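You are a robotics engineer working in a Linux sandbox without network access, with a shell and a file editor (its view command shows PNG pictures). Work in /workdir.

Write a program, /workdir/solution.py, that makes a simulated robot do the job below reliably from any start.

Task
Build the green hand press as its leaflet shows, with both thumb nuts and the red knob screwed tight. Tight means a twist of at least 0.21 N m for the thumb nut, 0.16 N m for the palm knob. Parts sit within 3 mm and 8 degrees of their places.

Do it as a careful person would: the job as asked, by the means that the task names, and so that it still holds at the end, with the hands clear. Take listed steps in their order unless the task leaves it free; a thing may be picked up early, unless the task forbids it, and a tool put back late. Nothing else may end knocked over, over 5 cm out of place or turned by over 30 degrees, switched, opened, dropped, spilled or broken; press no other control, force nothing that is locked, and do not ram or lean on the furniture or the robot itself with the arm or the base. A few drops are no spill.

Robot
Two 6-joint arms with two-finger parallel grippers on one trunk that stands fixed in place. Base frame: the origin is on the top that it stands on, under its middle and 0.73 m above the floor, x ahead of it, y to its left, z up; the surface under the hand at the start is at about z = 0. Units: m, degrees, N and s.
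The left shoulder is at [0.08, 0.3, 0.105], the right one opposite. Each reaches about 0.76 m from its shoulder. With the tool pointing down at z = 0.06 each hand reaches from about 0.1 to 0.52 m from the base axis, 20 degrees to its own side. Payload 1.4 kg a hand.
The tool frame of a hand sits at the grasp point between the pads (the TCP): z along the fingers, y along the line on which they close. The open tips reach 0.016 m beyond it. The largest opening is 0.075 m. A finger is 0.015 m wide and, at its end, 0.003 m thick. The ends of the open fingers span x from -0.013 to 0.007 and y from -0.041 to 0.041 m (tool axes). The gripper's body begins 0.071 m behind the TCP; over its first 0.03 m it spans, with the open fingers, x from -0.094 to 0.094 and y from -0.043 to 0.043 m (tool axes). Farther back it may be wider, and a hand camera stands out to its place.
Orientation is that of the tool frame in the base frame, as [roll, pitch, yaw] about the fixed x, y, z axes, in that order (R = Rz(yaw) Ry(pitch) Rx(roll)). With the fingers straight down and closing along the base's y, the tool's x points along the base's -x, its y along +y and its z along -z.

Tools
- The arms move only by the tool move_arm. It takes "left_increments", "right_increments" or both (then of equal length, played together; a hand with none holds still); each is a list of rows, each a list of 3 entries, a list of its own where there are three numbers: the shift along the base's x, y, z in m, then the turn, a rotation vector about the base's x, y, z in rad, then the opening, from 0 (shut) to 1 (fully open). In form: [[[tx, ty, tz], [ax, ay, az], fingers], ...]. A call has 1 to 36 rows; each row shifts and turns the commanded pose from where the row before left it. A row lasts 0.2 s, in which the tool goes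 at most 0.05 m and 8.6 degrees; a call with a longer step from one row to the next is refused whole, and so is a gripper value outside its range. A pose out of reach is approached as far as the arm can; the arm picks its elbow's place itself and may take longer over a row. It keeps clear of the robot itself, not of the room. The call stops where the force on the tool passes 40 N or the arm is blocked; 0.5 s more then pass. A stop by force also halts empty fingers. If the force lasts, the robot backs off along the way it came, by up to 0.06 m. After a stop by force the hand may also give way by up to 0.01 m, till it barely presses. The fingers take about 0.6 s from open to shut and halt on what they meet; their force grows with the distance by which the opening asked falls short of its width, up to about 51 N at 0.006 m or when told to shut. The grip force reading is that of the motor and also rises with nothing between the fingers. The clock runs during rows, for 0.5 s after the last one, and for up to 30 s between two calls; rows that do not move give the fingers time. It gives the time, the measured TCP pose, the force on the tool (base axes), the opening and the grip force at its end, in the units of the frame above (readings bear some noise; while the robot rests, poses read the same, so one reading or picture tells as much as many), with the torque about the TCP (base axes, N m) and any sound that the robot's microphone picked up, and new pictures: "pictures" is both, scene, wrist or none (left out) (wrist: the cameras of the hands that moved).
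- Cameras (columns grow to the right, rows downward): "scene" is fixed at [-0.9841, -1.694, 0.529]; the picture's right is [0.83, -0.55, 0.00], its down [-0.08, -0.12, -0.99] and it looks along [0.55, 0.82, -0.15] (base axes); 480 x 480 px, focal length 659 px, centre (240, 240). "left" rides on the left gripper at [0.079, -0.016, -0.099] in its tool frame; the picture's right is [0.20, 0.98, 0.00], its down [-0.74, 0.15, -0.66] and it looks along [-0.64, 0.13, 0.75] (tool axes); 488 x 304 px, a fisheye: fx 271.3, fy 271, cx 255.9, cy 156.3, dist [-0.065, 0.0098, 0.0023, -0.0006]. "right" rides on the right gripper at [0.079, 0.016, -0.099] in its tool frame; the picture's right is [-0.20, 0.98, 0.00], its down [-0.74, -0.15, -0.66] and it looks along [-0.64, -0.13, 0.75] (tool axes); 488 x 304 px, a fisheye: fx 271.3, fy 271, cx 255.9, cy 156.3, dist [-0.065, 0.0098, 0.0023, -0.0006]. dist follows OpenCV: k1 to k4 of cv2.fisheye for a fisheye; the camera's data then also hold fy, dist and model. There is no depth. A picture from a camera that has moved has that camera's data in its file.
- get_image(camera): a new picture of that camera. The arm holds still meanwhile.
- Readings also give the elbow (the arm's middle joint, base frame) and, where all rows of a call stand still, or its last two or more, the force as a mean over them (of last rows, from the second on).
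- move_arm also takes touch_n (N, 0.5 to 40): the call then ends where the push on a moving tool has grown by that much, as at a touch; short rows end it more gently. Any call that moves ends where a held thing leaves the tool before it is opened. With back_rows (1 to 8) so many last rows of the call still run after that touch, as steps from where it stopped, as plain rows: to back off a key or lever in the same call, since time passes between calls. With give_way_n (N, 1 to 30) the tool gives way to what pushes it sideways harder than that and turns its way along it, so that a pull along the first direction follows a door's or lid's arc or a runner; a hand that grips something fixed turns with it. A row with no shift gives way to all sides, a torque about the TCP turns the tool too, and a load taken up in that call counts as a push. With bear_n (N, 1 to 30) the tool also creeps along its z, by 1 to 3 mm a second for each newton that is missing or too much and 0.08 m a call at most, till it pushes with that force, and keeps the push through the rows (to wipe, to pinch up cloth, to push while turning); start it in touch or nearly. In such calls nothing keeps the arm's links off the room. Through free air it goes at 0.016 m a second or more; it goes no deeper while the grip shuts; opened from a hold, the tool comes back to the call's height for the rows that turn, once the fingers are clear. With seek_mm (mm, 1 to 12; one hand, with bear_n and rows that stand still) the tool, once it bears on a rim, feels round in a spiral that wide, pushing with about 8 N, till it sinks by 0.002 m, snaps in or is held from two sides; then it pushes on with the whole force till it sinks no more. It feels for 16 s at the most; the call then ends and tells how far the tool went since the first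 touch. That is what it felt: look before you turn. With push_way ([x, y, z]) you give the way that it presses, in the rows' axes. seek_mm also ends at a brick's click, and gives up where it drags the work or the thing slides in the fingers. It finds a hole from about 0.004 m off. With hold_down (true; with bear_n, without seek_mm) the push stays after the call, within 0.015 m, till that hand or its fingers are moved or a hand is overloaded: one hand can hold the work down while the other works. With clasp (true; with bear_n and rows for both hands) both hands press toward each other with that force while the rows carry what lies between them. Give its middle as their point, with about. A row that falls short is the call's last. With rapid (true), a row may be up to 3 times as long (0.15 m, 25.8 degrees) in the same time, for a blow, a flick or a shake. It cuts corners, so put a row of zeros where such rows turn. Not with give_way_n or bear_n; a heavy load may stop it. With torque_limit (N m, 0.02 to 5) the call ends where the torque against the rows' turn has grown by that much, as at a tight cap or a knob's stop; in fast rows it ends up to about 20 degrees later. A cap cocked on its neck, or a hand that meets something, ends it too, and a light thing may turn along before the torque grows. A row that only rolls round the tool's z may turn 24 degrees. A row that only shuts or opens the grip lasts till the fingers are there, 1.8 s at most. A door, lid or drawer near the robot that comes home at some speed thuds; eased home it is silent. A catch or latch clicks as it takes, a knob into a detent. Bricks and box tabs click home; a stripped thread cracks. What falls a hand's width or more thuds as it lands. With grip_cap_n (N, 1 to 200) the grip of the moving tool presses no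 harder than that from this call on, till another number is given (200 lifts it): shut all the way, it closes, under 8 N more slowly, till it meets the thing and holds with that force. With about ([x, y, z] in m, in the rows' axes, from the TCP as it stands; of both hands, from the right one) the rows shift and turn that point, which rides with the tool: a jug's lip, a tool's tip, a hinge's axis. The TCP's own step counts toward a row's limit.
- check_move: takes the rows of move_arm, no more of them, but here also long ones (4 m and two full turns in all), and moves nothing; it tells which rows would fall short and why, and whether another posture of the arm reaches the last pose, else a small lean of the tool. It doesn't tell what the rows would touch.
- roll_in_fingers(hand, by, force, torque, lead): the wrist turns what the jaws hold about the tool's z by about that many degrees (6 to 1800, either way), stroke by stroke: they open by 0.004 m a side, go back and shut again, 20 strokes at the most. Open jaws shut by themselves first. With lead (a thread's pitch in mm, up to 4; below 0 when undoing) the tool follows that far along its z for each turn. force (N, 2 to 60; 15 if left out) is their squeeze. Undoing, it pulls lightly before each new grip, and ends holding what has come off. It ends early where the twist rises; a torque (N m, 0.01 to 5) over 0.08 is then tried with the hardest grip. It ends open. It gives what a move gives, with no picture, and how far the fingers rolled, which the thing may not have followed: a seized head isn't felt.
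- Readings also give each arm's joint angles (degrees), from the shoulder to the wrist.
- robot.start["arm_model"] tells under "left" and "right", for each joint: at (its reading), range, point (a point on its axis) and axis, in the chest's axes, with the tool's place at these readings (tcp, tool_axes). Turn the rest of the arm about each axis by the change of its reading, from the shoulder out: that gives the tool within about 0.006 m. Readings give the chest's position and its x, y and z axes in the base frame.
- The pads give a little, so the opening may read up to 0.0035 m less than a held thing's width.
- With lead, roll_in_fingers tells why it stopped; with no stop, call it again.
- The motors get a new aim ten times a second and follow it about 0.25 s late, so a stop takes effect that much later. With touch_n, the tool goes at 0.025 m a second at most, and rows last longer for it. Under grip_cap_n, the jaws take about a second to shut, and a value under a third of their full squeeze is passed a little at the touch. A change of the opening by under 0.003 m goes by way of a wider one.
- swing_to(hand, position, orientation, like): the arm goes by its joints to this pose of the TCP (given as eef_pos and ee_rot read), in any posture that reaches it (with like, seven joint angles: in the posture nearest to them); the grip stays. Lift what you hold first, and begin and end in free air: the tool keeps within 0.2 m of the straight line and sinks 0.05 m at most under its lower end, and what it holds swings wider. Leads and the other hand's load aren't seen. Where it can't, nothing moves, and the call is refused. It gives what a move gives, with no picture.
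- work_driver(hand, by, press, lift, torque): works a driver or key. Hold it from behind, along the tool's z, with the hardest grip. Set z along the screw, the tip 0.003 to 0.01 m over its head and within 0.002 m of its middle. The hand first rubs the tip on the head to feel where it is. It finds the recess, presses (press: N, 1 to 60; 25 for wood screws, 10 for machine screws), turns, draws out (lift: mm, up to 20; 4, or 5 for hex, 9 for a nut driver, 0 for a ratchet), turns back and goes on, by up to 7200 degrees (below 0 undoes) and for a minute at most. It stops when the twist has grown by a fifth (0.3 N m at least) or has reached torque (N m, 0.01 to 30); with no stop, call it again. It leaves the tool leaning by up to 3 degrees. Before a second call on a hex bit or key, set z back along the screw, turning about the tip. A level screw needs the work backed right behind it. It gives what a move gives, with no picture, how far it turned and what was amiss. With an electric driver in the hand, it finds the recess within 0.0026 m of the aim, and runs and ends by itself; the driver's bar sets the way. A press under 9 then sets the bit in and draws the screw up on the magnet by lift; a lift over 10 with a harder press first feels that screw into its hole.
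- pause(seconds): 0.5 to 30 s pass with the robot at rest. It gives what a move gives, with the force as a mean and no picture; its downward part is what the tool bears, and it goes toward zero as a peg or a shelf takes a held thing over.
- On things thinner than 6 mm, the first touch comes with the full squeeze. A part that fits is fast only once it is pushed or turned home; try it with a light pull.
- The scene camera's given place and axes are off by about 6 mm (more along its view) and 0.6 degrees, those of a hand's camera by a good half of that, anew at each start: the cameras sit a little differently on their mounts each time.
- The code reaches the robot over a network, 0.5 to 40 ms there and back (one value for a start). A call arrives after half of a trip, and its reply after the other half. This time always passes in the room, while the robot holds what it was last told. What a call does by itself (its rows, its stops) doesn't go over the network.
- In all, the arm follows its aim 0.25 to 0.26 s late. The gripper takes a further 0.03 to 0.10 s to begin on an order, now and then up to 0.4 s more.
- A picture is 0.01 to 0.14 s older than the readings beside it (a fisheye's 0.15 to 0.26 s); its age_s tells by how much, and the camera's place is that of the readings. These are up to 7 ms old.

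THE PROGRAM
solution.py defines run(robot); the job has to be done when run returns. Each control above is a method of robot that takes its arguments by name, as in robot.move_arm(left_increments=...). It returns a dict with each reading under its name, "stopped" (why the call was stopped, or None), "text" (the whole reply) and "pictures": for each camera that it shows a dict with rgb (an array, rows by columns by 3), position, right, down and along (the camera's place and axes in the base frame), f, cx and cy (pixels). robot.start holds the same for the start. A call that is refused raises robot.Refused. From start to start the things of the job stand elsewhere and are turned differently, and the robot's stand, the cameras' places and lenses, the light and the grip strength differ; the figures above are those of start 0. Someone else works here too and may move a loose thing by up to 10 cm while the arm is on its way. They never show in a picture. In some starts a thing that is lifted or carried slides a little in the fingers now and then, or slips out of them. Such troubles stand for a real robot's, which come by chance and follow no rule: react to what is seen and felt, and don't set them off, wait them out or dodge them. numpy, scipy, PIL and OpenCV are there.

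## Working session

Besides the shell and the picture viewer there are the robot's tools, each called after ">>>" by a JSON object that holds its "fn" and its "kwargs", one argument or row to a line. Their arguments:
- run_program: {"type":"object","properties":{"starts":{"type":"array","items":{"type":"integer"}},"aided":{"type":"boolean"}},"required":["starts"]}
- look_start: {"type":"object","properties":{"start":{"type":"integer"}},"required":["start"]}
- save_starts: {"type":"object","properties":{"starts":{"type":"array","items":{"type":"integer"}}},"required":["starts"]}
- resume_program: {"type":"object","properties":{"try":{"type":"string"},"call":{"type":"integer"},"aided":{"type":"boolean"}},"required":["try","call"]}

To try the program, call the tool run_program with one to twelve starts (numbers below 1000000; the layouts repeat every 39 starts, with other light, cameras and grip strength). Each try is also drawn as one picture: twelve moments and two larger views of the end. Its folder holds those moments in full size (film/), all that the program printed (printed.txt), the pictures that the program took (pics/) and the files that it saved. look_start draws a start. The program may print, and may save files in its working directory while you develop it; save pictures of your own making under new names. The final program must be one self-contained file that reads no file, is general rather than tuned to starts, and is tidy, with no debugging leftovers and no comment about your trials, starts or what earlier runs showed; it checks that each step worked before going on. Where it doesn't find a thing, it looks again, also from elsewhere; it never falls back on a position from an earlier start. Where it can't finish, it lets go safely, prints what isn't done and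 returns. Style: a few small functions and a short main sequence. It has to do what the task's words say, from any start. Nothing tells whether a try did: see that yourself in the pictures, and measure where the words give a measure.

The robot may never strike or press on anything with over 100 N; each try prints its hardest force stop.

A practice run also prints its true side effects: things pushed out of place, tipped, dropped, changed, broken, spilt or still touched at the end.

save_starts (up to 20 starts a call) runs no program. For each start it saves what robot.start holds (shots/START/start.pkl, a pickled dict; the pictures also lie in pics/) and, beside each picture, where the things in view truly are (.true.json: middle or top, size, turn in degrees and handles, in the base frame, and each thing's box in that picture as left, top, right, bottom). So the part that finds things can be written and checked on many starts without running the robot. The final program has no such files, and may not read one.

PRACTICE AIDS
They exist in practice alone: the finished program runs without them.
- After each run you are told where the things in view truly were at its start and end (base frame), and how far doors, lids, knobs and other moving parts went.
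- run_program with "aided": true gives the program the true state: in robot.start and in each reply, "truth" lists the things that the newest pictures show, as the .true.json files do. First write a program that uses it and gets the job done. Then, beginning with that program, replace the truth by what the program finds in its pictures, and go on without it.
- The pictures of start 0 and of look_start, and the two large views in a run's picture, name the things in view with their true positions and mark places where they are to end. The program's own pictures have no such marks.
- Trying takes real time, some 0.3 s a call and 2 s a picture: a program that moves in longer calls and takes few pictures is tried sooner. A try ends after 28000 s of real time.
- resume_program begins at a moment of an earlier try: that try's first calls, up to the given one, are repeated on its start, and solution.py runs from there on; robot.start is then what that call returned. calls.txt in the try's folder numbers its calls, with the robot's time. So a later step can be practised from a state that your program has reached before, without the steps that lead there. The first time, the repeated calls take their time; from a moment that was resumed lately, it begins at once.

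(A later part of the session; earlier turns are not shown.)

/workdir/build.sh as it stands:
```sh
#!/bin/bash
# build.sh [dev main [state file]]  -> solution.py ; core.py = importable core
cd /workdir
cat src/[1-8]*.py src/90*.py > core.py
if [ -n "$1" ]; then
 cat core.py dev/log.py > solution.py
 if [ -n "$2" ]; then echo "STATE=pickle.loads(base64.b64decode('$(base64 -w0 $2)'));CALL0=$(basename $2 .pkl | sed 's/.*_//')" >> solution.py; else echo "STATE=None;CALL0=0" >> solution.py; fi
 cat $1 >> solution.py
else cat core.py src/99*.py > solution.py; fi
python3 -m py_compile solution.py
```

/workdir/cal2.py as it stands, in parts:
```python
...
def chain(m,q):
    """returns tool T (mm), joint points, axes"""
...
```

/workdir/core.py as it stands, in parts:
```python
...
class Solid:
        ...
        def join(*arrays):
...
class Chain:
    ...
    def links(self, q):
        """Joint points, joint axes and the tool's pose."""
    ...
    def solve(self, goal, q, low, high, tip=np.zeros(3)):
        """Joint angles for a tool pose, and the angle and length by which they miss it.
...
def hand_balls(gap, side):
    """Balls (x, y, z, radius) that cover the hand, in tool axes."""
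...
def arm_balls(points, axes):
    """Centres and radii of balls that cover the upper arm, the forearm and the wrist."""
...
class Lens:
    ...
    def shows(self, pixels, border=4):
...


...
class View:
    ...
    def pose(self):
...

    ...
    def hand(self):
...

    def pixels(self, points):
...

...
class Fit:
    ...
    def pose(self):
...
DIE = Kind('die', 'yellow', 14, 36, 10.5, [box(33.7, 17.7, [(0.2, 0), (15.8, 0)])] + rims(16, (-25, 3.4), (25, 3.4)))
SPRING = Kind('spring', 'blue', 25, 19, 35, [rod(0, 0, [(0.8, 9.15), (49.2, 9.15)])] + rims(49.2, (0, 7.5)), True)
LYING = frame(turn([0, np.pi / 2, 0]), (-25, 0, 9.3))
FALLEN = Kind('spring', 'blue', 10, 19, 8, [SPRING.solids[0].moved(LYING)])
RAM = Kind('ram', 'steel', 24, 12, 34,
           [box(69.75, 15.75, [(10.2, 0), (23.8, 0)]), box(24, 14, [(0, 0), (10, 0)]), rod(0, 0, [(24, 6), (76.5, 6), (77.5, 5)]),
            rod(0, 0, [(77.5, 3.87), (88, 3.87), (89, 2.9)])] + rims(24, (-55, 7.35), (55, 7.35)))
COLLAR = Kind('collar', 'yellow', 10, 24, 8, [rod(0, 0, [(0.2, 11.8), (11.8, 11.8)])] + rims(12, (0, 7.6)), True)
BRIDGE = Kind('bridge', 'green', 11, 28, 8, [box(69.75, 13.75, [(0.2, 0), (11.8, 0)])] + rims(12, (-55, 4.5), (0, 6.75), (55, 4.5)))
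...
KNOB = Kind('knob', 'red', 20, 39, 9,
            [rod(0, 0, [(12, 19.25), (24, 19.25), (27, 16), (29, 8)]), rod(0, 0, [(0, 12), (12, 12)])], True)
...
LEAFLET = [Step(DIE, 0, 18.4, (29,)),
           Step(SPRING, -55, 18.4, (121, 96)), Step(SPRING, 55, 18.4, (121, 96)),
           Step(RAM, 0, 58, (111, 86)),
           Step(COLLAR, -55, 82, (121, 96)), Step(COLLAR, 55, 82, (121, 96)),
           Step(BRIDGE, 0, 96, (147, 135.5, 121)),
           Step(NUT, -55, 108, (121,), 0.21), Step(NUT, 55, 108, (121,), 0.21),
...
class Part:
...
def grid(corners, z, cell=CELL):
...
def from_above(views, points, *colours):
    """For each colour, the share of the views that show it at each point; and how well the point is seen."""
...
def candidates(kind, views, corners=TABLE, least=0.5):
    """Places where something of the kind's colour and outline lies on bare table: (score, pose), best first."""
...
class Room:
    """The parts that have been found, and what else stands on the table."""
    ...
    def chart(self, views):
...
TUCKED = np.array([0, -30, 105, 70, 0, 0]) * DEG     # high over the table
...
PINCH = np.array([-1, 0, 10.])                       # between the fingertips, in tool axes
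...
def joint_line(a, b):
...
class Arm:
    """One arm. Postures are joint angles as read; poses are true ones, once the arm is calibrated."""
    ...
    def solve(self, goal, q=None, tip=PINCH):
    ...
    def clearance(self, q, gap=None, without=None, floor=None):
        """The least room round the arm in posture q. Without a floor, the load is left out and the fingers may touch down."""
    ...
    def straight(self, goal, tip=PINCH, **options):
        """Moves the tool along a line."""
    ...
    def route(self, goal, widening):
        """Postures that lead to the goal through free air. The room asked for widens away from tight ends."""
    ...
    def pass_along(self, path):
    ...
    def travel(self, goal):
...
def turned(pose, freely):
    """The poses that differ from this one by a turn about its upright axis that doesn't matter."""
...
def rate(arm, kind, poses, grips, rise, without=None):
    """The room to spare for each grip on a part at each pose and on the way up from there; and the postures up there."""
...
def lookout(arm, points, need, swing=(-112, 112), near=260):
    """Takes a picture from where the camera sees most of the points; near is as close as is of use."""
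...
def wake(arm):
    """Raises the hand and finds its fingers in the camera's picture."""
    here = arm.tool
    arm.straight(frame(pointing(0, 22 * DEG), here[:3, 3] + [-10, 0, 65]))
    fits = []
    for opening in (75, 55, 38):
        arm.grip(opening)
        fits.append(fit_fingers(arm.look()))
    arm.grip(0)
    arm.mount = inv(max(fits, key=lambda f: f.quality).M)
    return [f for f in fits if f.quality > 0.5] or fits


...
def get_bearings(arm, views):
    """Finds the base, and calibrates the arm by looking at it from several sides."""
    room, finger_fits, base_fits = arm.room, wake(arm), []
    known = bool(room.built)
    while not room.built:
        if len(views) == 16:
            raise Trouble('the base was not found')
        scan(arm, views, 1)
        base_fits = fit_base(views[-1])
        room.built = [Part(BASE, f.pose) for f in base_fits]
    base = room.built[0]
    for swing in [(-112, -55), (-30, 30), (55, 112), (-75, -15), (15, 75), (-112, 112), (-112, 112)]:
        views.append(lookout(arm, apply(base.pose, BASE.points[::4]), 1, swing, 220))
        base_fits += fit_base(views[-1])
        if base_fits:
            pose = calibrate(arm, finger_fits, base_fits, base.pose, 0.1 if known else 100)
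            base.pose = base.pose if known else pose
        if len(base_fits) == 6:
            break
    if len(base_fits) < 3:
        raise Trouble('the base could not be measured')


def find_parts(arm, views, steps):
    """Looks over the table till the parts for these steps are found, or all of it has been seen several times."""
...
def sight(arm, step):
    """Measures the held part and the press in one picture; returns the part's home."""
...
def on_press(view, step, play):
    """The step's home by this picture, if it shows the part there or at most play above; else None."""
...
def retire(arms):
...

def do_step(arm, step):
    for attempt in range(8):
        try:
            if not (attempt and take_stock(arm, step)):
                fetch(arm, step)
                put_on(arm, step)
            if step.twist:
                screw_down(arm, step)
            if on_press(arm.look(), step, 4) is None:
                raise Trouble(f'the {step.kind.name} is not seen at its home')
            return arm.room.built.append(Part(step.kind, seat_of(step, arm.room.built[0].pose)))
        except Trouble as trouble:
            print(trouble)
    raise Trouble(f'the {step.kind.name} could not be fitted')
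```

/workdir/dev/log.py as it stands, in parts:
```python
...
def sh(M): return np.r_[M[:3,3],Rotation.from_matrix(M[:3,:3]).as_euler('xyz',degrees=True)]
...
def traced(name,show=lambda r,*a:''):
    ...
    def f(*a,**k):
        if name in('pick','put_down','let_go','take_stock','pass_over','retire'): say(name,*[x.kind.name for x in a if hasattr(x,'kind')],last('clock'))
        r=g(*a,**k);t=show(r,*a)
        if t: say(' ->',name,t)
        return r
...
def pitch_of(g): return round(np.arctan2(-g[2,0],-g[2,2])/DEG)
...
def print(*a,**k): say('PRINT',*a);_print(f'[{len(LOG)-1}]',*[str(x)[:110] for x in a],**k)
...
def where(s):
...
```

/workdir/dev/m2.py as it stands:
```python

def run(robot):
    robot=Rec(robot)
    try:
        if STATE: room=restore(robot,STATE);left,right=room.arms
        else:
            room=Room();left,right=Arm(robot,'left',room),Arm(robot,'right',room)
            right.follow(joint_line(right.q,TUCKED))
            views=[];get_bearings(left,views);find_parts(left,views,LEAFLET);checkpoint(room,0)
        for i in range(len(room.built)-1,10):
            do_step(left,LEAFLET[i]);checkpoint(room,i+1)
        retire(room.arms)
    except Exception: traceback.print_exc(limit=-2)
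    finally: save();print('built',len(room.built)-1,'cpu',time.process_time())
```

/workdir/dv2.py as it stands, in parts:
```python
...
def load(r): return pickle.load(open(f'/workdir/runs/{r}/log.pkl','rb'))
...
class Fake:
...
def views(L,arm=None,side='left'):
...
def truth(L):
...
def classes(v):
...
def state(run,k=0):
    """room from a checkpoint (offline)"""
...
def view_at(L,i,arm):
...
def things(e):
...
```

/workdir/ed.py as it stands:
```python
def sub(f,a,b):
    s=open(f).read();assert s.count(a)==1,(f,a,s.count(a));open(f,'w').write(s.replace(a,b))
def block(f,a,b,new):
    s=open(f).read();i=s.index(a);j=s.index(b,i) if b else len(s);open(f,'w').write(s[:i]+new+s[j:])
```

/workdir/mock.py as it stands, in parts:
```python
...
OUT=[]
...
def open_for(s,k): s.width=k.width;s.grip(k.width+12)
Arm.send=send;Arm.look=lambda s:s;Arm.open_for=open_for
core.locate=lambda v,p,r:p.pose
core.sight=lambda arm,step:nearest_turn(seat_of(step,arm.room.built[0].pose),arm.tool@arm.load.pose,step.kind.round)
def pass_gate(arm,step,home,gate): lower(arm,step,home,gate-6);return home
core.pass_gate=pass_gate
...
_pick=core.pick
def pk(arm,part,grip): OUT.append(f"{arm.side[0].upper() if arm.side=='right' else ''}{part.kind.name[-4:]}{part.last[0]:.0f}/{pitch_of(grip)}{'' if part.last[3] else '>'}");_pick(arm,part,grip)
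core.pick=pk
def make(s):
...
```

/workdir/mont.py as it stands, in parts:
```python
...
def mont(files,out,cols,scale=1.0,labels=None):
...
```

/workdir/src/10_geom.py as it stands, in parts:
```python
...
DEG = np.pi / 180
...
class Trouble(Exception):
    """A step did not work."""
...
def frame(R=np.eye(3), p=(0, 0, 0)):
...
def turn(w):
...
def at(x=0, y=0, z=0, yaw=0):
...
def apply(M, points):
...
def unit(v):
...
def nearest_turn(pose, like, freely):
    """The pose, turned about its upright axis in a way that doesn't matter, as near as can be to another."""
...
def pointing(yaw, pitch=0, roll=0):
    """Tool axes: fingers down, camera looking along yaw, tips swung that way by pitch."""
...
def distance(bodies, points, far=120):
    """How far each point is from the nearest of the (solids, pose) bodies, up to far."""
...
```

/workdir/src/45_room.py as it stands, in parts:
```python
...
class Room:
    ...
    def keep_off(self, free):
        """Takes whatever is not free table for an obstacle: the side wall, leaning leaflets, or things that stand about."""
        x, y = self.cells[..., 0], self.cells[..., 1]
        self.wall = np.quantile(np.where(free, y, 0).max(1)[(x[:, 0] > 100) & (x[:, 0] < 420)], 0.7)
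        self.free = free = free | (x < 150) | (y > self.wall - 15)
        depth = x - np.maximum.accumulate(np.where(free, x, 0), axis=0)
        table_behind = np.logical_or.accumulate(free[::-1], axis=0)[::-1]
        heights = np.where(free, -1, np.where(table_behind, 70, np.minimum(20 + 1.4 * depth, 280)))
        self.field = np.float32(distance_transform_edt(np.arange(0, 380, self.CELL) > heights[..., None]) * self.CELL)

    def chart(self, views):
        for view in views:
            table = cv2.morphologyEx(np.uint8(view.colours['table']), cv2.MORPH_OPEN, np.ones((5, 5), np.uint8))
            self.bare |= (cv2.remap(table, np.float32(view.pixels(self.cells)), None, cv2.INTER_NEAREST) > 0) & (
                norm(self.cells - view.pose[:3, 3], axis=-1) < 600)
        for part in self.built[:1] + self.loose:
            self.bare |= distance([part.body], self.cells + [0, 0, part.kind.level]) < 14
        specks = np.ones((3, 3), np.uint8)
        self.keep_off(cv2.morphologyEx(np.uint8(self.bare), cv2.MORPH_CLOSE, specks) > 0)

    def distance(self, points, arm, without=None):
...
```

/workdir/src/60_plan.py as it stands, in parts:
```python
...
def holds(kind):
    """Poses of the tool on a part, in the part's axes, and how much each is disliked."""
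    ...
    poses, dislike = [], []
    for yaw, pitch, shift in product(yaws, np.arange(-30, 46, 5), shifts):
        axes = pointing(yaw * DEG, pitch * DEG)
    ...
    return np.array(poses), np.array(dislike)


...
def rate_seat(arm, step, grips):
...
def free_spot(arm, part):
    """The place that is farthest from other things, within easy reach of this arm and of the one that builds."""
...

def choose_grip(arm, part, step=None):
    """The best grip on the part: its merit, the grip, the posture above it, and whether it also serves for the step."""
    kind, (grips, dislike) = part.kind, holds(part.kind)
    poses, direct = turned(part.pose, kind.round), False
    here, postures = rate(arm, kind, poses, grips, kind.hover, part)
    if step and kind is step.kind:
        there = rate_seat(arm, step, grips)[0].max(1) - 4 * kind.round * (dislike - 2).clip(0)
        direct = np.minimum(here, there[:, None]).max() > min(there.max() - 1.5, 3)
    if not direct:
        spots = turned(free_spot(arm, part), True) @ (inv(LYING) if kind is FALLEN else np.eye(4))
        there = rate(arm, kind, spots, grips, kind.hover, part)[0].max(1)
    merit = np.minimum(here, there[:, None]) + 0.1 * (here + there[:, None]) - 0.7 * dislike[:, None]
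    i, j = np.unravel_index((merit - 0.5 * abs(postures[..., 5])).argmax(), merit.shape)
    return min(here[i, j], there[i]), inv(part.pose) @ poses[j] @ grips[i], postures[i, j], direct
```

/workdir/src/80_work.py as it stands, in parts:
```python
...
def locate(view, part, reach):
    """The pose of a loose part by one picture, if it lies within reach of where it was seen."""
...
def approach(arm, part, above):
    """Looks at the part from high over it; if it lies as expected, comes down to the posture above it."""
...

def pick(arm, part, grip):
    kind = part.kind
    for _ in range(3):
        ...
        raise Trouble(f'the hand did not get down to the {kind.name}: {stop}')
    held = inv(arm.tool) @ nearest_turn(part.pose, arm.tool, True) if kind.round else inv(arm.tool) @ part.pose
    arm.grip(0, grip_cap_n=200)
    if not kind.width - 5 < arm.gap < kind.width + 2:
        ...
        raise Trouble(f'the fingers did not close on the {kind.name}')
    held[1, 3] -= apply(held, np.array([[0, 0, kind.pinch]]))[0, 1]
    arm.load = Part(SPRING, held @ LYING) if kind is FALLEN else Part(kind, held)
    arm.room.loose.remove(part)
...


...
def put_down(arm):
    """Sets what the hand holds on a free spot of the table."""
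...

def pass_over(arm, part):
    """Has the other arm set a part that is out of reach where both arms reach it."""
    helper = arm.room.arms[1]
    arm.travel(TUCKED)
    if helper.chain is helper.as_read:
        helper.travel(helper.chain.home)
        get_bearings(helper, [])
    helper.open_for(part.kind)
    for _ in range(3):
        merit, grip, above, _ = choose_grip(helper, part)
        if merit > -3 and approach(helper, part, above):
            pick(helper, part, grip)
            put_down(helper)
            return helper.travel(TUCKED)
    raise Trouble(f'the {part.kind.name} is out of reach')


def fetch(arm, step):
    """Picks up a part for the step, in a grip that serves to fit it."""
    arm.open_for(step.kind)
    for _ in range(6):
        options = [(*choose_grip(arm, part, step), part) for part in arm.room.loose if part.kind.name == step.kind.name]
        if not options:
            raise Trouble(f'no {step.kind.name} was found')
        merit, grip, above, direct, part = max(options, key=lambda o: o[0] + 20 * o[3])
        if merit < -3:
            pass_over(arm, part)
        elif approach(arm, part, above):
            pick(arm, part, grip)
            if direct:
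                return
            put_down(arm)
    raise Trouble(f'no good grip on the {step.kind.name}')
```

```bash
cd /workdir && export OMP_NUM_THREADS=1
cat > mk3.py <<'EOF'
from mock import *
def parts(arm,q,gap,without):
    points, axes, tool = arm.chain.links(q);hand = hand_balls(gap, arm.side)
    centres, (limbs, radii) = apply(tool, hand[:, :3]), arm_balls(points, axes)
    C=np.concatenate([centres, limbs], -2);R=np.r_[hand[:, 3], radii]
    room = arm.room.distance(C, arm, without) - R
    offset, upper = centres - points[..., 1:2, :], points[..., 2:3, :] - points[..., 1:2, :]
    share = (offset * upper).sum(-1, keepdims=True).clip(0) / (upper * upper).sum(-1, keepdims=True)
    own = norm(offset - share * upper, axis=-1) - hand[:, 3] - np.where(hand[:, 0] > 10, 52, 66)
    k=room.argmin();return f"room {room[k]:.0f} {hand[k] if k<len(hand) else 'limb%d'%(k-len(hand))} at {C[k].round()} own {own.min():.0f} {hand[own.argmin()]} low {(centres[:,2]-hand[:,3]).min():.0f}"
def H(kind,pitches,rolls,shifts):
    G=[];lab=[]
    for p,r,s in product(pitches,rolls,shifts):
        axes=pointing(0,p*DEG,r*DEG);lowest = (([(7.3, 0, 16), (-5.4, 0, 16), (-29.5, 0, -11.5)] - PINCH) @ axes[2]).min()
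        G.append(frame(axes,(s,0,max(kind.pinch,1.8-lowest+kind.width/2*abs(np.sin(r*DEG))))-axes@PINCH));lab.append((p,r,s))
    return np.array(G),np.array(lab)
if __name__=='__main__':
 for s,kind,xy,real in[(1,SPRING,(317,482),1),(4,SPRING,(161,296),0),(18,SPRING,(348,487),1),(21,COLLAR,(590,395),1),(32,DIE,(168,556),1),(33,SPRING,(345,433),0),(2,DIE,None,0),(2,KNOB,None,0),(14,BRIDGE,None,0),(27,COLLAR,None,0)]:
    room=make(s);left=room.arms[0]
    if real: r2=state(f'029_start{s}');room.bare=r2.bare;room.chart([])
    else: room.wall+=3
    part=min([p for p in room.loose if p.kind is kind],key=lambda p:norm(p.pose[:2,3]-xy) if xy else -p.pose[1,3])
    print(s,kind.name,sh(part.pose),room.wall)
    for rolls in[0],[-10,10],[-20,20]:
        grips,lab=H(kind,range(-50,56,5),rolls,[-16,0,16] if kind is DIE else [-40,0,40] if kind is BRIDGE else [0]);poses=turned(part.pose,kind.round);here,q=rate(left,kind,poses,grips,kind.hover,part)
        i,j=np.unravel_index(here.argmax(),here.shape);q0=left.solve(poses[j]@grips[i])[0]
        print('   ',here.max().round(),lab[i],(q0/DEG).round(),parts(left,q0,kind.width+12,part))
EOF
python3 mk3.py
```

```text
1 spring [ 317.  482.    0.    0.    0. -133.] 500.0
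    10.0 [55  0  0] [ 14.   2. 134.  25.  51.  60.] room 10 [-5.  17.2 14.3  1.7] at [300. 489.  36.] own 149 [ -44.    0. -180.   31.] low 13
    10.0 [ 55 -10   0] [ 14.  -1. 137.  20.  50.  63.] room 10 [-5.  17.2 14.3  1.7] at [300. 488.  34.] own 142 [ -44.    0. -180.   31.] low 13
    10.0 [ 55 -20   0] [ 14.  -3. 141.  15.  51.  66.] room 10 [ -5.  -17.2  14.3   1.7] at [334. 488.  39.] own 134 [ -44.    0. -180.   31.] low 12
4 spring [161. 296.   0.   0.   0. -48.] 598.0
    -5.0 [-20   0   0] [  8.  -6. 137.  69.  -2.  13.] room 18 limb10 at [308. 341. 170.] own -4 [  85.  -16. -105.   18.] low 28
    -2.0 [-15  10   0] [ -7.  -8. 136.  69.   7.  19.] room 29 [-80.  -27.5 -53.   12. ] at [258. 278.  70.] own -2 [  85.  -16. -105.   18.] low 25
    -1.0 [-5 20  0] [-20. -13. 139.  69.  17.  33.] room 39 [-80.  -27.5 -53.   12. ] at [252. 267.  78.] own 4 [ -4.   27.5 -53.   12. ] low 23
18 spring [348. 487.   0.   0.   0. 133.] 495.0
    -2.0 [55  0  0] [ 15.   5. 130.  19.  47.  52.] room -2 [-5.  17.2 14.3  1.7] at [332. 495.  36.] own 165 [ -44.    0. -180.   31.] low 13
    -2.0 [-40 -10   0] [   8.   19.  119.   45.   39. -105.] room -2 [  5.5 -17.2  14.3   1.7] at [331. 495.  38.] own 169 [ -44.    0. -180.   31.] low 16
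    -1.0 [-40  20   0] [   9.    8.  137.   15.   36. -104.] room -1 [  5.5 -17.2  14.3   1.7] at [331. 495.  32.] own 146 [ -44.    0. -180.   31.] low 10
21 collar [ 590.  395.    0.    0.    0. -180.] 500.0
    12.0 [45  0  0] [ 17.  33.  92.  11. -25. -26.] room 12 [-40.  -26.5 -32.    8.5] at [579. 371.  69.] own 217 [ -44.    0. -180.   31.] low 3
    12.0 [ 10 -10   0] [14. 56. 44. 62.  0. 48.] room 13 [-78.  30. -76.  16.] at [582. 471. 103.] own 100 [ -44.    0. -180.   31.] low 1
    12.0 [ 15 -20   0] [14. 41. 73. 37.  0. 55.] room 13 [  85.  -16. -105.   18.] at [529. 298. 101.] own 186 [ -44.    0. -180.   31.] low -0
32 die [168. 556.   0.   0.   0. -13.] 600.0
    -2.0 [-35   0  16] [ 42.  30. 106.  65.  29. -44.] room -2 [ 3. 28. -6.  4.] at [196. 578.  26.] own 131 [  85.  -16. -105.   18.] low 3
    -0.0 [-30  10  16] [ 40.  20. 118.  52.  31. -48.] room -0 [ 5.5 25.7 14.3  1.7] at [184. 579.  16.] own 133 [  85.  -16. -105.   18.] low 1
    5.0 [ 20 -20  16] [ 66. -11. 140.  33.  23.  99.] room 5 [ -1.  -32.5 -32.    8.5] at [173. 571.  64.] own 113 [ -44.    0. -180.   31.] low 0
33 spring [345. 433.   0.   0.   0.  50.] 448.0
    4.0 [55  0  0] [  1.   1. 132.  31.  56.  68.] room 4 [-80.   27.5 -53.   12. ] at [317. 432. 136.] own 144 [ -44.    0. -180.   31.] low 13
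    5.0 [ 55 -10   0] [  1.  -1. 136.  26.  56.  71.] room 5 [-80.   27.5 -53.   12. ] at [307. 431. 133.] own 137 [ -44.    0. -180.   31.] low 13
    6.0 [ 55 -20   0] [  1.  -3. 139.  22.  57.  74.] room 6 [-5.  17.2 14.3  1.7] at [329. 441.  33.] own 129 [ -44.    0. -180.   31.] low 12
2 die [107. 180.   0.   0.   0. -91.] 448.0
    -1.0 [-15   0  16] [-73.   3. 132.  65.   2. -21.] room -1 [  5.5 -25.7  14.3   1.7] at [ 81. 172.   8.] own 4 [  85.  -16. -105.   18.] low 4
    1.0 [-30 -10  16] [-69.  21. 121.  77.  -1. -22.] room 1 [  5.5 -25.7  14.3   1.7] at [ 81. 170.  16.] own 25 [  85.  -16. -105.   18.] low 1
    3.0 [-25 -20  16] [-62.  20. 120.  78.  -9. -30.] room 3 [  5.5 -25.7  14.3   1.7] at [ 81. 168.  22.] own 29 [  85.  -16. -105.   18.] low -0
2 knob [414. 111.   0.   0.   0. 129.] 448.0
    8.0 [15  0  0] [-26.  31.  89.  51.   1.  11.] room 8 [-27.   34.  -32.    8.5] at [434. 142.  57.] own 194 [  85.  -16. -105.   18.] low 2
    8.0 [10 10  0] [-28.  43.  69.  74.  11.  44.] room 8 [ 4.  28.5  5.   3. ] at [399. 135.  21.] own 160 [ -44.    0. -180.   31.] low 1
    12.0 [20 20  0] [-34.  42.  72.  71.  26.  43.] room 12 [ 5.5 27.2 14.3  1.7] at [402. 136.  19.] own 168 [ -44.    0. -180.   31.] low 0
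14 bridge [415. 203.   0.   0.   0. -89.] 498.0
    1.0 [ 30   0 -40] [-26.  43.  71.  87.  27. 116.] room 1 [-4. 23.  5.  3.] at [393. 163.  17.] own 153 [ -44.    0. -180.   31.] low 2
    3.0 [ 10  10 -40] [-17.  43.  70.  87.   7. 106.] room 3 [ 4. 23.  5.  3.] at [394. 156.  19.] own 150 [ -44.    0. -180.   31.] low 1
    4.0 [-30  20 -40] [ -3.  51.  69.  88. -29.  79.] room 4 [-5.  21.7 14.3  1.7] at [394. 168.  14.] own 150 [ -44.    0. -180.   31.] low 0
27 collar [306. 474.   0.   0.   0. -82.] 598.0
    12.0 [10  0  0] [ 37.  13. 114.  49.   6.  51.] room 15 [  85.  -16. -105.   18.] at [318. 369. 107.] own 174 [ -44.    0. -180.   31.] low 2
    12.0 [  5 -10   0] [ 34.  23. 101.  64. -11. -57.] room 30 limb10 at [390. 524. 191.] own 167 [  85.  -16. -105.   18.] low 1
    12.0 [-20 -20   0] [ 19.  36.  92.  79.  14. -74.] room 18 [-78. -30. -76.  16.] at [356. 383.  72.] own 166 [ -6. -30. -76.  16.] low -0
```

```bash
cd /workdir && cat det2.py; ls runs | tr '\n' ' '; ls runs/026_start*/ | head -40
```

```text
from dv2 import *
from core import *
import time,sys
C=pickle.load(open('tmp/cals.pkl','rb'))
KINDS=[BASE,DIE,SPRING,RAM,COLLAR,BRIDGE,NUT,KNOB]
def setup(r):
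    L=load(r);arm,V=views(L);arm.offsets,arm.mount,base,table=C[r];arm.table_hue=table;return arm,V,truth(L),base,table
if __name__=='__main__':
  for r in SURV:
    t0=time.time();arm,V,tr,base,table=setup(r);S=V[4:];print(r,end='')
    for k in KINDS:
        T=np.array([t['centre'][:2] for t in tr if t['name']==NAMES[k.name]])*1000 if k is not BASE else base[None,:2,3]
        c=candidates(k,S,least=.25);out=[]
        for s,p in c[:5]:
            d=norm(T-p[:2,3],axis=1).min();out.append(f'{s:.2f}'+('*' if d<35 else f'({p[0,3]:.0f},{p[1,3]:.0f})'))
        print(' |',k.name,' '.join(out),end='')
    print()
002_start1 004_start0 005_start0 006_start4 007_start0 007_start39 007_start78 008_start0 008_start6 009_start12 009_start13 009_start20 009_start21 009_start24 009_start3 009_start34 009_start5 009_start7 009_start9 010_start0 011_start0 012_start0 013_start3 014_start3 015_start3 016_start3 017_start3 018_start3 019_start3 020_start3 021_start3 022_start3 023_start3 024_start3 025_start3 026_start0 026_start13 026_start20 026_start5 027_start0 028_start1 028_start18 028_start21 028_start32 029_start1 029_start18 029_start21 029_start32 runs/026_start0/:
calls.txt
dev.txt
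ev.pkl
film
film.png
fits.pkl
log.pkl
pics
printed.txt
solution.py
state_0_50.pkl
state_10_1044.pkl
state_1_113.pkl
state_2_169.pkl
state_3_212.pkl
state_4_263.pkl
state_5_323.pkl
state_6_368.pkl
state_7_432.pkl
state_8_557.pkl
state_9_682.pkl

runs/026_start13/:
calls.txt
dev.txt
ev.pkl
film
film.png
fits.pkl
log.pkl
pics
printed.txt
solution.py
state_0_60.pkl
state_1_96.pkl
state_2_182.pkl
state_3_237.pkl
state_4_281.pkl
state_5_325.pkl
```

```bash
cd /workdir && export OMP_NUM_THREADS=1 && cat > /tmp/e.py <<'EOF'
import sys;sys.path.insert(0,'/workdir')
from ed import *
f='src/40_parts.py'
block(f,"    points = grid(corners, kind.level)\n","    eye = views[0]","""    points = grid(corners, kind.level)
    own, bare, seen = from_above(views, points, kind.colour, 'table')
    if kind is SPRING:      # it stands tall, so its colour must show at its foot and its top too
        own = np.min([own] + [from_above(views, grid(corners, z), kind.colour)[0] for z in (8, 42)], axis=0)
    evidence = np.float32([2 * own - 1, bare - own]) * (seen > 0.02)
""")
EOF
cp core.py tmp/core_old.py; cp src/40_parts.py tmp/40_old.py; python3 /tmp/e.py; ./build.sh dev/m2.py; cat > det3.py <<'EOF'
from dv2 import *
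from core import *
import sys;sys.path.insert(0,'tmp');import core_old
RUNS=[f'029_start{s}' for s in(1,18,21,32)]+[f'026_start{s}' for s in(0,5,13,20)]
def setup(r):
    L=load(r);room=state(r,0);arm=room.arms[0];n=int(glob.glob(f'runs/{r}/state_0_*')[0].split('_')[-1][:-4])
    V=[view_at(L,i,arm) for i,e in enumerate(L[:n+1]) if e['call']=='get_image'][3:]
    return room,V,truth(L[:n+1])
if __name__=='__main__':
  for r in RUNS:
    room,V,tr=setup(r);T=np.array([t['centre'][:2] for t in tr if t['name']=='return spring'])*1000;print(r,len(V),end=' ')
    for mod,k in(core_old,core_old.SPRING),(core,SPRING),(core,FALLEN):
        print('|',' '.join(f'{s:.2f}@{norm(T-p[:2,3],axis=1).min():.0f}' for s,p in mod.candidates(k,V,least=.25)[:5]),end=' ')
    print()
EOF
python3 det3.py
```

```text
029_start1 12 | 0.73@1 0.51@5 | 0.78@1 0.61@2 | 0.45@14 0.41@6 
029_start18 10 | 0.63@13 0.52@13 0.42@12 | 0.61@3 | 0.68@12 0.44@8 
029_start21 18 | 0.66@4 0.63@3 | 0.74@3 0.70@2 | 0.70@12 0.46@11 
029_start32 10 | 0.69@17 0.67@30 0.62@2 | 0.77@1 0.66@1 | 0.79@11 0.67@11 0.28@51 
026_start0 10 | 0.70@3 0.63@3 | 0.80@3 0.71@3 | 0.59@10 0.46@13 
026_start5 10 | 0.71@0 0.66@8 0.33@17 | 0.82@2 0.71@0 | 0.75@10 0.73@10 
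026_start13 12 | 0.54@3 0.52@2 | 0.72@3 0.70@2 | 0.55@12 0.54@12 
026_start20 14 | 0.69@0 0.55@2 | 0.79@4 0.53@6 | 0.59@5 0.52@14 
```

```bash
cd /workdir && export OMP_NUM_THREADS=1 && cat > det4.py <<'EOF'
from det3 import *
room,V,tr=setup('029_start18');ims=[]
for v in V:
    p=v.pixels(np.array([[348,487,25.]]))[0]
    if v.lens.shows(p,10):
        x,y=p.astype(int);c=np.hstack([np.pad(i,((40,40),(40,40),(0,0)))[y:y+80,x:x+80] for i in(v.rgb[:,:,::-1],classes(v))]);ims.append(c)
mont(ims,'tmp/a.png',3,3)
EOF
python3 det4.py
```

```text
(no output)
```

View /workdir/tmp/a.png

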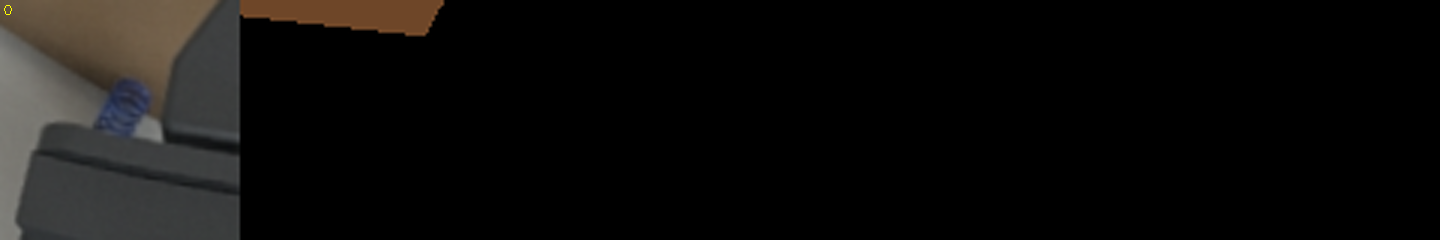

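```bash
cd /workdir && export OMP_NUM_THREADS=1 && cat > /tmp/e.py <<'EOF'
import sys;sys.path.insert(0,'/workdir')
from ed import *
f='src/60_plan.py'
sub(f,"np.arange(-30, 46, 5)","np.arange(-35, 56, 5)")
block(f,"def choose_grip",None,'''def choose_grip(arm, part, step=None):
    """The best grip on the part: its merit, the grip, the posture above it, and whether it also serves for the step.

    In a tight place the hand may lean sideways; the part then tips a little as the fingers shut.
    """
    kind, (grips, dislike) = part.kind, holds(part.kind)
    poses, direct = turned(part.pose, kind.round), False
    leans = np.repeat([0] if kind is RAM else [0, -10, 10], len(poses))
    tips = frame(turn(np.outer(leans, [DEG, 0, 0])), np.outer(abs(leans), [0, 0, 0.15]) + [0, 0, kind.pinch])
    poses = np.resize(poses, tips.shape) @ tips @ at(z=-kind.pinch)
    here, postures = rate(arm, kind, poses, grips, kind.hover, part)
    if step and kind is step.kind:
        there = rate_seat(arm, step, grips)[0].max(1) - 4 * kind.round * (dislike - 2).clip(0)
        direct = np.minimum(here - 0.3 * abs(leans), there[:, None]).max() > min(there.max() - 1.5, 3)
    if not direct:
        spots = turned(free_spot(arm, part), True) @ (inv(LYING) if kind is FALLEN else np.eye(4))
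        there = rate(arm, kind, spots, grips, kind.hover, part)[0].max(1)
    merit = np.minimum(here, there[:, None]) + 0.1 * (here + there[:, None]) - 0.7 * dislike[:, None] - 0.3 * abs(leans)
    i, j = np.unravel_index((merit - 0.5 * abs(postures[..., 5])).argmax(), merit.shape)
    return min(here[i, j], there[i]), inv(part.pose) @ poses[j] @ grips[i], postures[i, j], direct

''')
f='src/80_work.py'
sub(f,'''def pick(arm, part, grip):
''','''def squared(kind, held):
    """A part's pose in the hand, once the pads have turned it parallel to them and moved it between them."""
    up = held[:3, 2]
    held = frame(turn(np.cross(up, unit(up * [1, 0, 1]))), PINCH) @ at(*-PINCH) @ held
    return at(y=-(held @ at(z=kind.pinch))[1, 3]) @ held


def pick(arm, part, grip):
''')
sub(f,"    held = inv(arm.tool) @ nearest_turn(part.pose, arm.tool, True) if kind.round else inv(arm.tool) @ part.pose\n","    held = squared(kind, inv(arm.tool) @ part.pose)\n")
sub(f,"""    held[1, 3] -= apply(held, np.array([[0, 0, kind.pinch]]))[0, 1]
""","""    held = nearest_turn(held, np.eye(4), True) if kind.round else held
""")
block(f,"def pass_over",None,'''def pass_over(arm, part):
    """Has the other arm set a part where both arms reach it; tells whether that arm could reach it."""
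    helper = arm.room.arms[1]
    arm.travel(TUCKED)
    if choose_grip(helper, part)[0] < -3:
        return False
    if helper.chain is helper.as_read:
        helper.travel(helper.chain.home)
        get_bearings(helper, [])
    helper.open_for(part.kind)
    for _ in range(3):
        _, grip, above, _ = choose_grip(helper, part)
        if approach(helper, part, above):
            pick(helper, part, grip)
            put_down(helper)
            break
    helper.travel(TUCKED)
    return True


def inspect(arm, part):
    """Takes a closer look at a part and at the table round it."""
    view = lookout(arm, apply(part.pose, part.kind.points), 1, near=200)
    part.pose = locate(view, part, 130)
    arm.room.chart([view])


def fetch(arm, step):
    """Picks up a part for the step, in a grip that serves to fit it."""
    inspected = []
    arm.open_for(step.kind)
    for _ in range(8):
        options = [(*choose_grip(arm, part, step), part) for part in arm.room.loose if part.kind.name == step.kind.name]
        if not options:
            raise Trouble(f'no {step.kind.name} was found')
        merit, grip, above, direct, part = max(options, key=lambda o: o[0] + 20 * o[3])
        if merit < 2 and part not in inspected:
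            inspect(arm, part)
            inspected.append(part)
        elif merit < -3 and pass_over(arm, part):
            continue
        elif merit < -10:
            raise Trouble(f'the {step.kind.name} is out of reach')
        elif approach(arm, part, above):
            pick(arm, part, grip)
            if direct:
                return
            put_down(arm)
    raise Trouble(f'no good grip on the {step.kind.name}')

''')
f='src/45_room.py'
sub(f,"""(x[:, 0] < 420)], 0.7)
        self.free = free = free | (x < 150) | (y > self.wall - 15)
""","""(x[:, 0] < 420)], 0.7) + self.CELL / 2
        free = np.uint8(free | (x < 150) | (y > self.wall - 15))
        self.free = free = cv2.morphologyEx(free, cv2.MORPH_CLOSE, np.ones((3, 3), np.uint8)) > 0
""")
sub(f,"""        specks = np.ones((3, 3), np.uint8)
        self.keep_off(cv2.morphologyEx(np.uint8(self.bare), cv2.MORPH_CLOSE, specks) > 0)
""","""        self.keep_off(self.bare)
""")
f='mock.py'
sub(f,"core.locate=lambda v,p,r:p.pose\n","core.locate=lambda v,p,r:p.pose\ncore.inspect=lambda a,p:OUT.append('i')\n")
sub(f,"/{pitch_of(grip)}{''","/{pitch_of(grip)}{'r' if abs(grip[2,1])>.1 else ''}{''")
EOF
python3 /tmp/e.py; sed -i "s/'pass_over','retire')/'pass_over','retire','inspect')/g" dev/log.py; ./build.sh dev/m2.py; (python3 mock.py 1 4 18 2 > tmp/mock_a.txt 2>&1 &) ; python3 mock.py 21 32 33 14 > tmp/mock_b.txt 2>&1; sleep 10; cat tmp/mock_a.txt tmp/mock_b.txt
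```

```text
1 die7/20 ring9/-5 ring7/55> ring8/15 ram12/5 llar6/0 llar6/-10 idge12/15  nut7/0 stroke210/0  nut7/0 stroke210/0 knob12/10 stroke210/0 45s
4 die7/20 ring9/-5 i ring-3/-5r> ring9/-5 ram12/0 llar6/0 llar6/0 idge12/0  nut7/0 stroke210/0  nut7/0 stroke210/0 knob12/0 stroke210/0 59s
18 die7/20 ring9/-5 i ring1/55> ring8/15 ram12/5 llar6/0 llar6/0 idge11/-5  nut7/0 stroke210/0  nut7/0 stroke210/0 knob12/10 stroke210/0 50s
21 die7/20 ring9/-5 ring9/-5 ram12/0 llar6/10r llar6/0 idge12/0  nut7/0 stroke210/0  nut7/0 stroke210/0 knob12/0 stroke210/0 44s
32 die8/-30r> die7/20 ring9/-5 ring9/-5 ram11/5 llar6/0 llar6/0 idge12/0  nut7/0 stroke210/0  nut7/0 stroke210/0 knob12/0 stroke210/0 54s
33 die3/20 ring9/-5 ring4/55> ring9/-5 ram12/0 llar6/0 llar6/0 idge12/30  nut7/0 stroke210/0  nut7/0 stroke210/0 knob12/0 stroke210/0 48s
14 die7/20r ring8/-10 ring8/15 ram12/15 llar6/0 llar6/0 i idge0/0> idge12/35  nut7/0 stroke210/0  nut7/20 stroke210/0 knob12/10 stroke140/5 41s
```

```bash
cd /workdir && export OMP_NUM_THREADS=1 && cat > /tmp/e.py <<'EOF'
import sys;sys.path.insert(0,'/workdir')
from ed import *
f='src/70_look.py'
sub(f,"""    here = arm.tool
    arm.straight(frame(pointing(0, 22 * DEG), here[:3, 3] + [-10, 0, 65]))
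    fits = []
""","""    raised = frame(pointing(0, 22 * DEG), arm.as_read.home_tool[:3, 3] + [-10, 0, 65])
    arm.travel(arm.solve(raised)[0])
    fits = []
""")
sub(f,"known = bool(room.built)\n","known = arm is not room.arms[0]\n")
sub(f,"""    while not room.built:
        if len(views) == 16:
            raise Trouble('the base was not found')
""","""    while not room.built:
        if len(views) > 15:
            raise Trouble('the base was not found')
""")
sub('src/80_work.py',"        helper.travel(helper.chain.home)\n","")
f='src/90_main.py'
sub(f,"def do_step(","""def survey(arm):
    for _ in range(3):
        try:
            views, arm.room.built = [], []
            get_bearings(arm, views)
            return find_parts(arm, views, LEAFLET)
        except Trouble as trouble:
            print(trouble)
    raise Trouble('the table could not be surveyed')


def do_step(""")
sub('dev/m2.py',"views=[];get_bearings(left,views);find_parts(left,views,LEAFLET)","survey(left)")
open('src/99_run.py','w').write('''

def run(robot):
    room = Room()
    left, right = Arm(robot, 'left', room), Arm(robot, 'right', room)
    try:
        right.pass_along(joint_line(right.q, TUCKED))
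        survey(left)
        for step in LEAFLET:
            do_step(left, step)
    except (Trouble, robot.Refused) as trouble:
        print(f'{trouble}; not done:', ', '.join(step.kind.name for step in LEAFLET[len(room.built[1:]):]))
    try:
        retire(room.arms)
    except (Trouble, robot.Refused) as trouble:
        print(f'{trouble}; the hands may not be clear')
''')
EOF
python3 /tmp/e.py; ./build.sh dev/m2.py; cat > mk4.py <<'EOF'
from dv2 import *
from core import *
import mock
for s in(1,18,21,32):
    L=load(f'028_start{s}');room=Room();arm=Arm(Fake(L),'left',room);right=Arm(Fake(L),'right',room);right.q=TUCKED.copy()
    raised = frame(pointing(0, 22 * DEG), arm.as_read.home_tool[:3, 3] + [-10, 0, 65]);g=arm.solve(raised)[0]
    print(arm.as_read.home_tool[:3,3],arm.tool[:3,3],arm.clearance(np.array([arm.q,g]),floor=120),[None if r is None else len(r) for r in(arm.route(g,w) for w in(.7,.2,0))])
    room=state(f'029_start{s}');arm=room.arms[1];room.arms[0].q=TUCKED.copy()
    raised = frame(pointing(0, 22 * DEG), arm.as_read.home_tool[:3, 3] + [-10, 0, 65]);g=arm.solve(raised)[0]
    print('  R',arm.as_read.home_tool[:3,3],arm.tool[:3,3],arm.clearance(np.array([arm.q,g]),floor=15),[None if r is None else len(r) for r in(arm.route(g,w) for w in(.7,.2,0))])
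EOF
python3 mk4.py
```

```text
[398.9 296.5 124.9] [399.1 296.6 124.8] [-11.57  43.  ] [2, 2, 2]
  R [ 399.3 -296.8  130.6] [ 269.6 -300.1  232.5] [43. 43.] [2, 2, 2]
[399.7 296.9 130. ] [399.7 296.7 130. ] [-6.32 43.  ] [2, 2, 2]
  R [ 399.3 -296.6  130.5] [ 269.3 -298.5  230.7] [43. 43.] [2, 2, 2]
[399.9 296.4 130.1] [399.8 296.6 130.3] [-6.02 43.  ] [2, 2, 2]
  R [ 399.6 -296.9  130.5] [ 268.6 -299.8  231.2] [43. 43.] [2, 2, 2]
[399.  296.5 129. ] [399.  296.4 129. ] [-7.31 43.  ] [2, 2, 2]
  R [ 396.9 -296.3  131.8] [ 267.8 -298.6  231.9] [43. 43.] [2, 2, 2]
```

```bash
cd /workdir && export OMP_NUM_THREADS=1 && cat > of1.py <<'EOF'
from dv2 import *
from core import *
import time
r='026_start0';L=load(r);E=pickle.load(open(f'runs/{r}/ev.pkl','rb'))
T=[x for e in L[::-1] for x in things(e) if x['name']=='press bridge'][0];B=at(*np.array(T['centre'][:2])*1000,0,T['yaw']*DEG)
for s in range(10):
    room=state(r,s);arm=room.arms[0];B=nearest_turn(B,room.built[0].pose,False);st=LEAFLET[s];h=st.kind.points[:,2].max();rows=[];t0=time.time()
    ev=[e for e in E if e['step']==s and e['tag']=='sight' and e['true'] is not None and abs(e['force'][2])<4]
    for e in ev[::max(1,len(ev)//5)]:
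        v=view_at(L,e['i'],arm);arm.look=lambda:v;p=inv(e['tool'])@e['pose'];arm.load=Part(st.kind,nearest_turn(p,np.eye(4),True) if st.kind.round else p)
        home=sight(arm,st);pose=arm.tool@arm.load.pose;t=e['true'][0]-(B@at(st.x))[:3,3]
        rows.append(np.r_[(pose@at(z=h/2))[:3,3]-home[:3,3]+[0,0,st.z]-t,(e['pose']@at(z=h/2))[:3,3]-e['home'][:3,3]+[0,0,st.z]-t,np.arccos(pose[2,2])/DEG,e['true'][2]])
    rows=np.array(rows);print(st.kind.name,len(rows),'new',rows[:,:3].mean(0),rows[:,:3].std(0),'old',rows[:,3:6].mean(0),rows[:,3:6].std(0),'tilt',rows[:,6],rows[:,7],f'{(time.time()-t0)/len(rows):.1f}s')
    # on_press: last picture of this step (positive), last picture of the step before (negative)
    n1,n0=[int(glob.glob(f'runs/{r}/state_{k}_*')[0].split('_')[-1][:-4]) for k in(s+1,s)]
    print('    on_press',[on_press(view_at(L,max(i for i in range(n+1) if L[i]['call']=='get_image'),arm),st,play) is not None for n in(n1,n0) for play in(4,13)])
EOF
python3 of1.py
```

```text
die 3 new [-0.3  -0.14 -0.29] [0.34 0.66 0.23] old [-0.28 -0.17 -0.31] [0.36 0.56 0.17] tilt [1.4  0.6  0.45] [2. 0. 0.] 1.0s
    on_press [True, True, False, False]
spring 6 new [ 0.83  0.17 -1.25] [0.3  0.32 0.39] old [ 0.92  0.13 -1.31] [0.27 0.36 0.47] tilt [4.34 1.79 0.47 0.29 0.69 0.29] [4. 2. 1. 1. 1. 1.] 1.1s
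    on_press [True, True, False, False]
spring 4 new [0.5  0.24 0.9 ] [0.34 0.62 1.  ] old [0.57 0.19 0.3 ] [0.29 0.39 0.57] tilt [3.05 1.93 0.25 0.25] [3. 1. 1. 1.] 1.3s
    on_press [True, True, False, False]
ram 5 new [-0.13 -1.33 -0.36] [0.15 0.16 0.61] old [-0.29 -1.22  0.38] [0.14 0.15 0.41] tilt [0.68 0.09 0.34 0.19 0.08] [0. 1. 1. 1. 1.] 1.7s
    on_press [True, True, False, False]
collar 8 new [ 2.66 -0.89 -1.46] [0.48 0.28 0.34] old [ 3.14 -1.43 -1.81] [0.35 0.37 0.27] tilt [0.76 0.56 0.49 0.5  0.5  0.45 1.14 0.23] [1. 1. 1. 1. 1. 1. 2. 1.] 2.2s
    on_press [True, True, False, False]
collar 4 new [-0.23 -0.75  0.52] [0.31 0.28 0.41] old [-0.15 -0.81  0.87] [0.5  0.35 0.34] tilt [2.57 3.34 3.22 0.27] [1. 1. 1. 2.] 2.0s
    on_press [True, True, False, False]
bridge 8 new [-0.33 -0.54 -0.82] [0.26 0.73 0.57] old [-0.09 -0.82 -0.77] [0.22 0.49 0.3 ] tilt [1.56 0.04 0.07 0.08 0.19 0.18 0.34 0.28] [1. 0. 0. 0. 0. 0. 1. 0.] 2.2s
    on_press [True, True, False, False]
thumb nut 5 new [ 0.85  0.52 -0.27] [0.23 0.28 0.32] old [ 1.48  0.64 -1.58] [0.15 0.32 0.29] tilt [3.81 3.36 3.33 3.27 3.21] [1. 0. 1. 0. 0.] 2.3s
    on_press [True, True, False, False]
thumb nut 5 new [ 0.37  0.77 -1.66] [0.15 0.44 0.46] old [ 1.01  0.28 -1.6 ] [0.16 0.38 0.55] tilt [0.29 0.13 0.41 3.24 2.76] [1. 0. 1. 1. 1.] 2.7s
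    on_press [True, True, False, False]
knob 6 new [ 0.55  1.53 -1.87] [0.23 0.73 0.84] old [ 0.95  1.11 -2.26] [0.44 1.12 1.07] tilt [2.67 0.29 0.96 0.92 2.32 1.62] [5. 6. 6. 6. 2. 2.] 3.5s
    on_press [True, True, False, False]
```

```bash
cd /workdir && ./build.sh dev/m2.py
```

```text
(no output)
```

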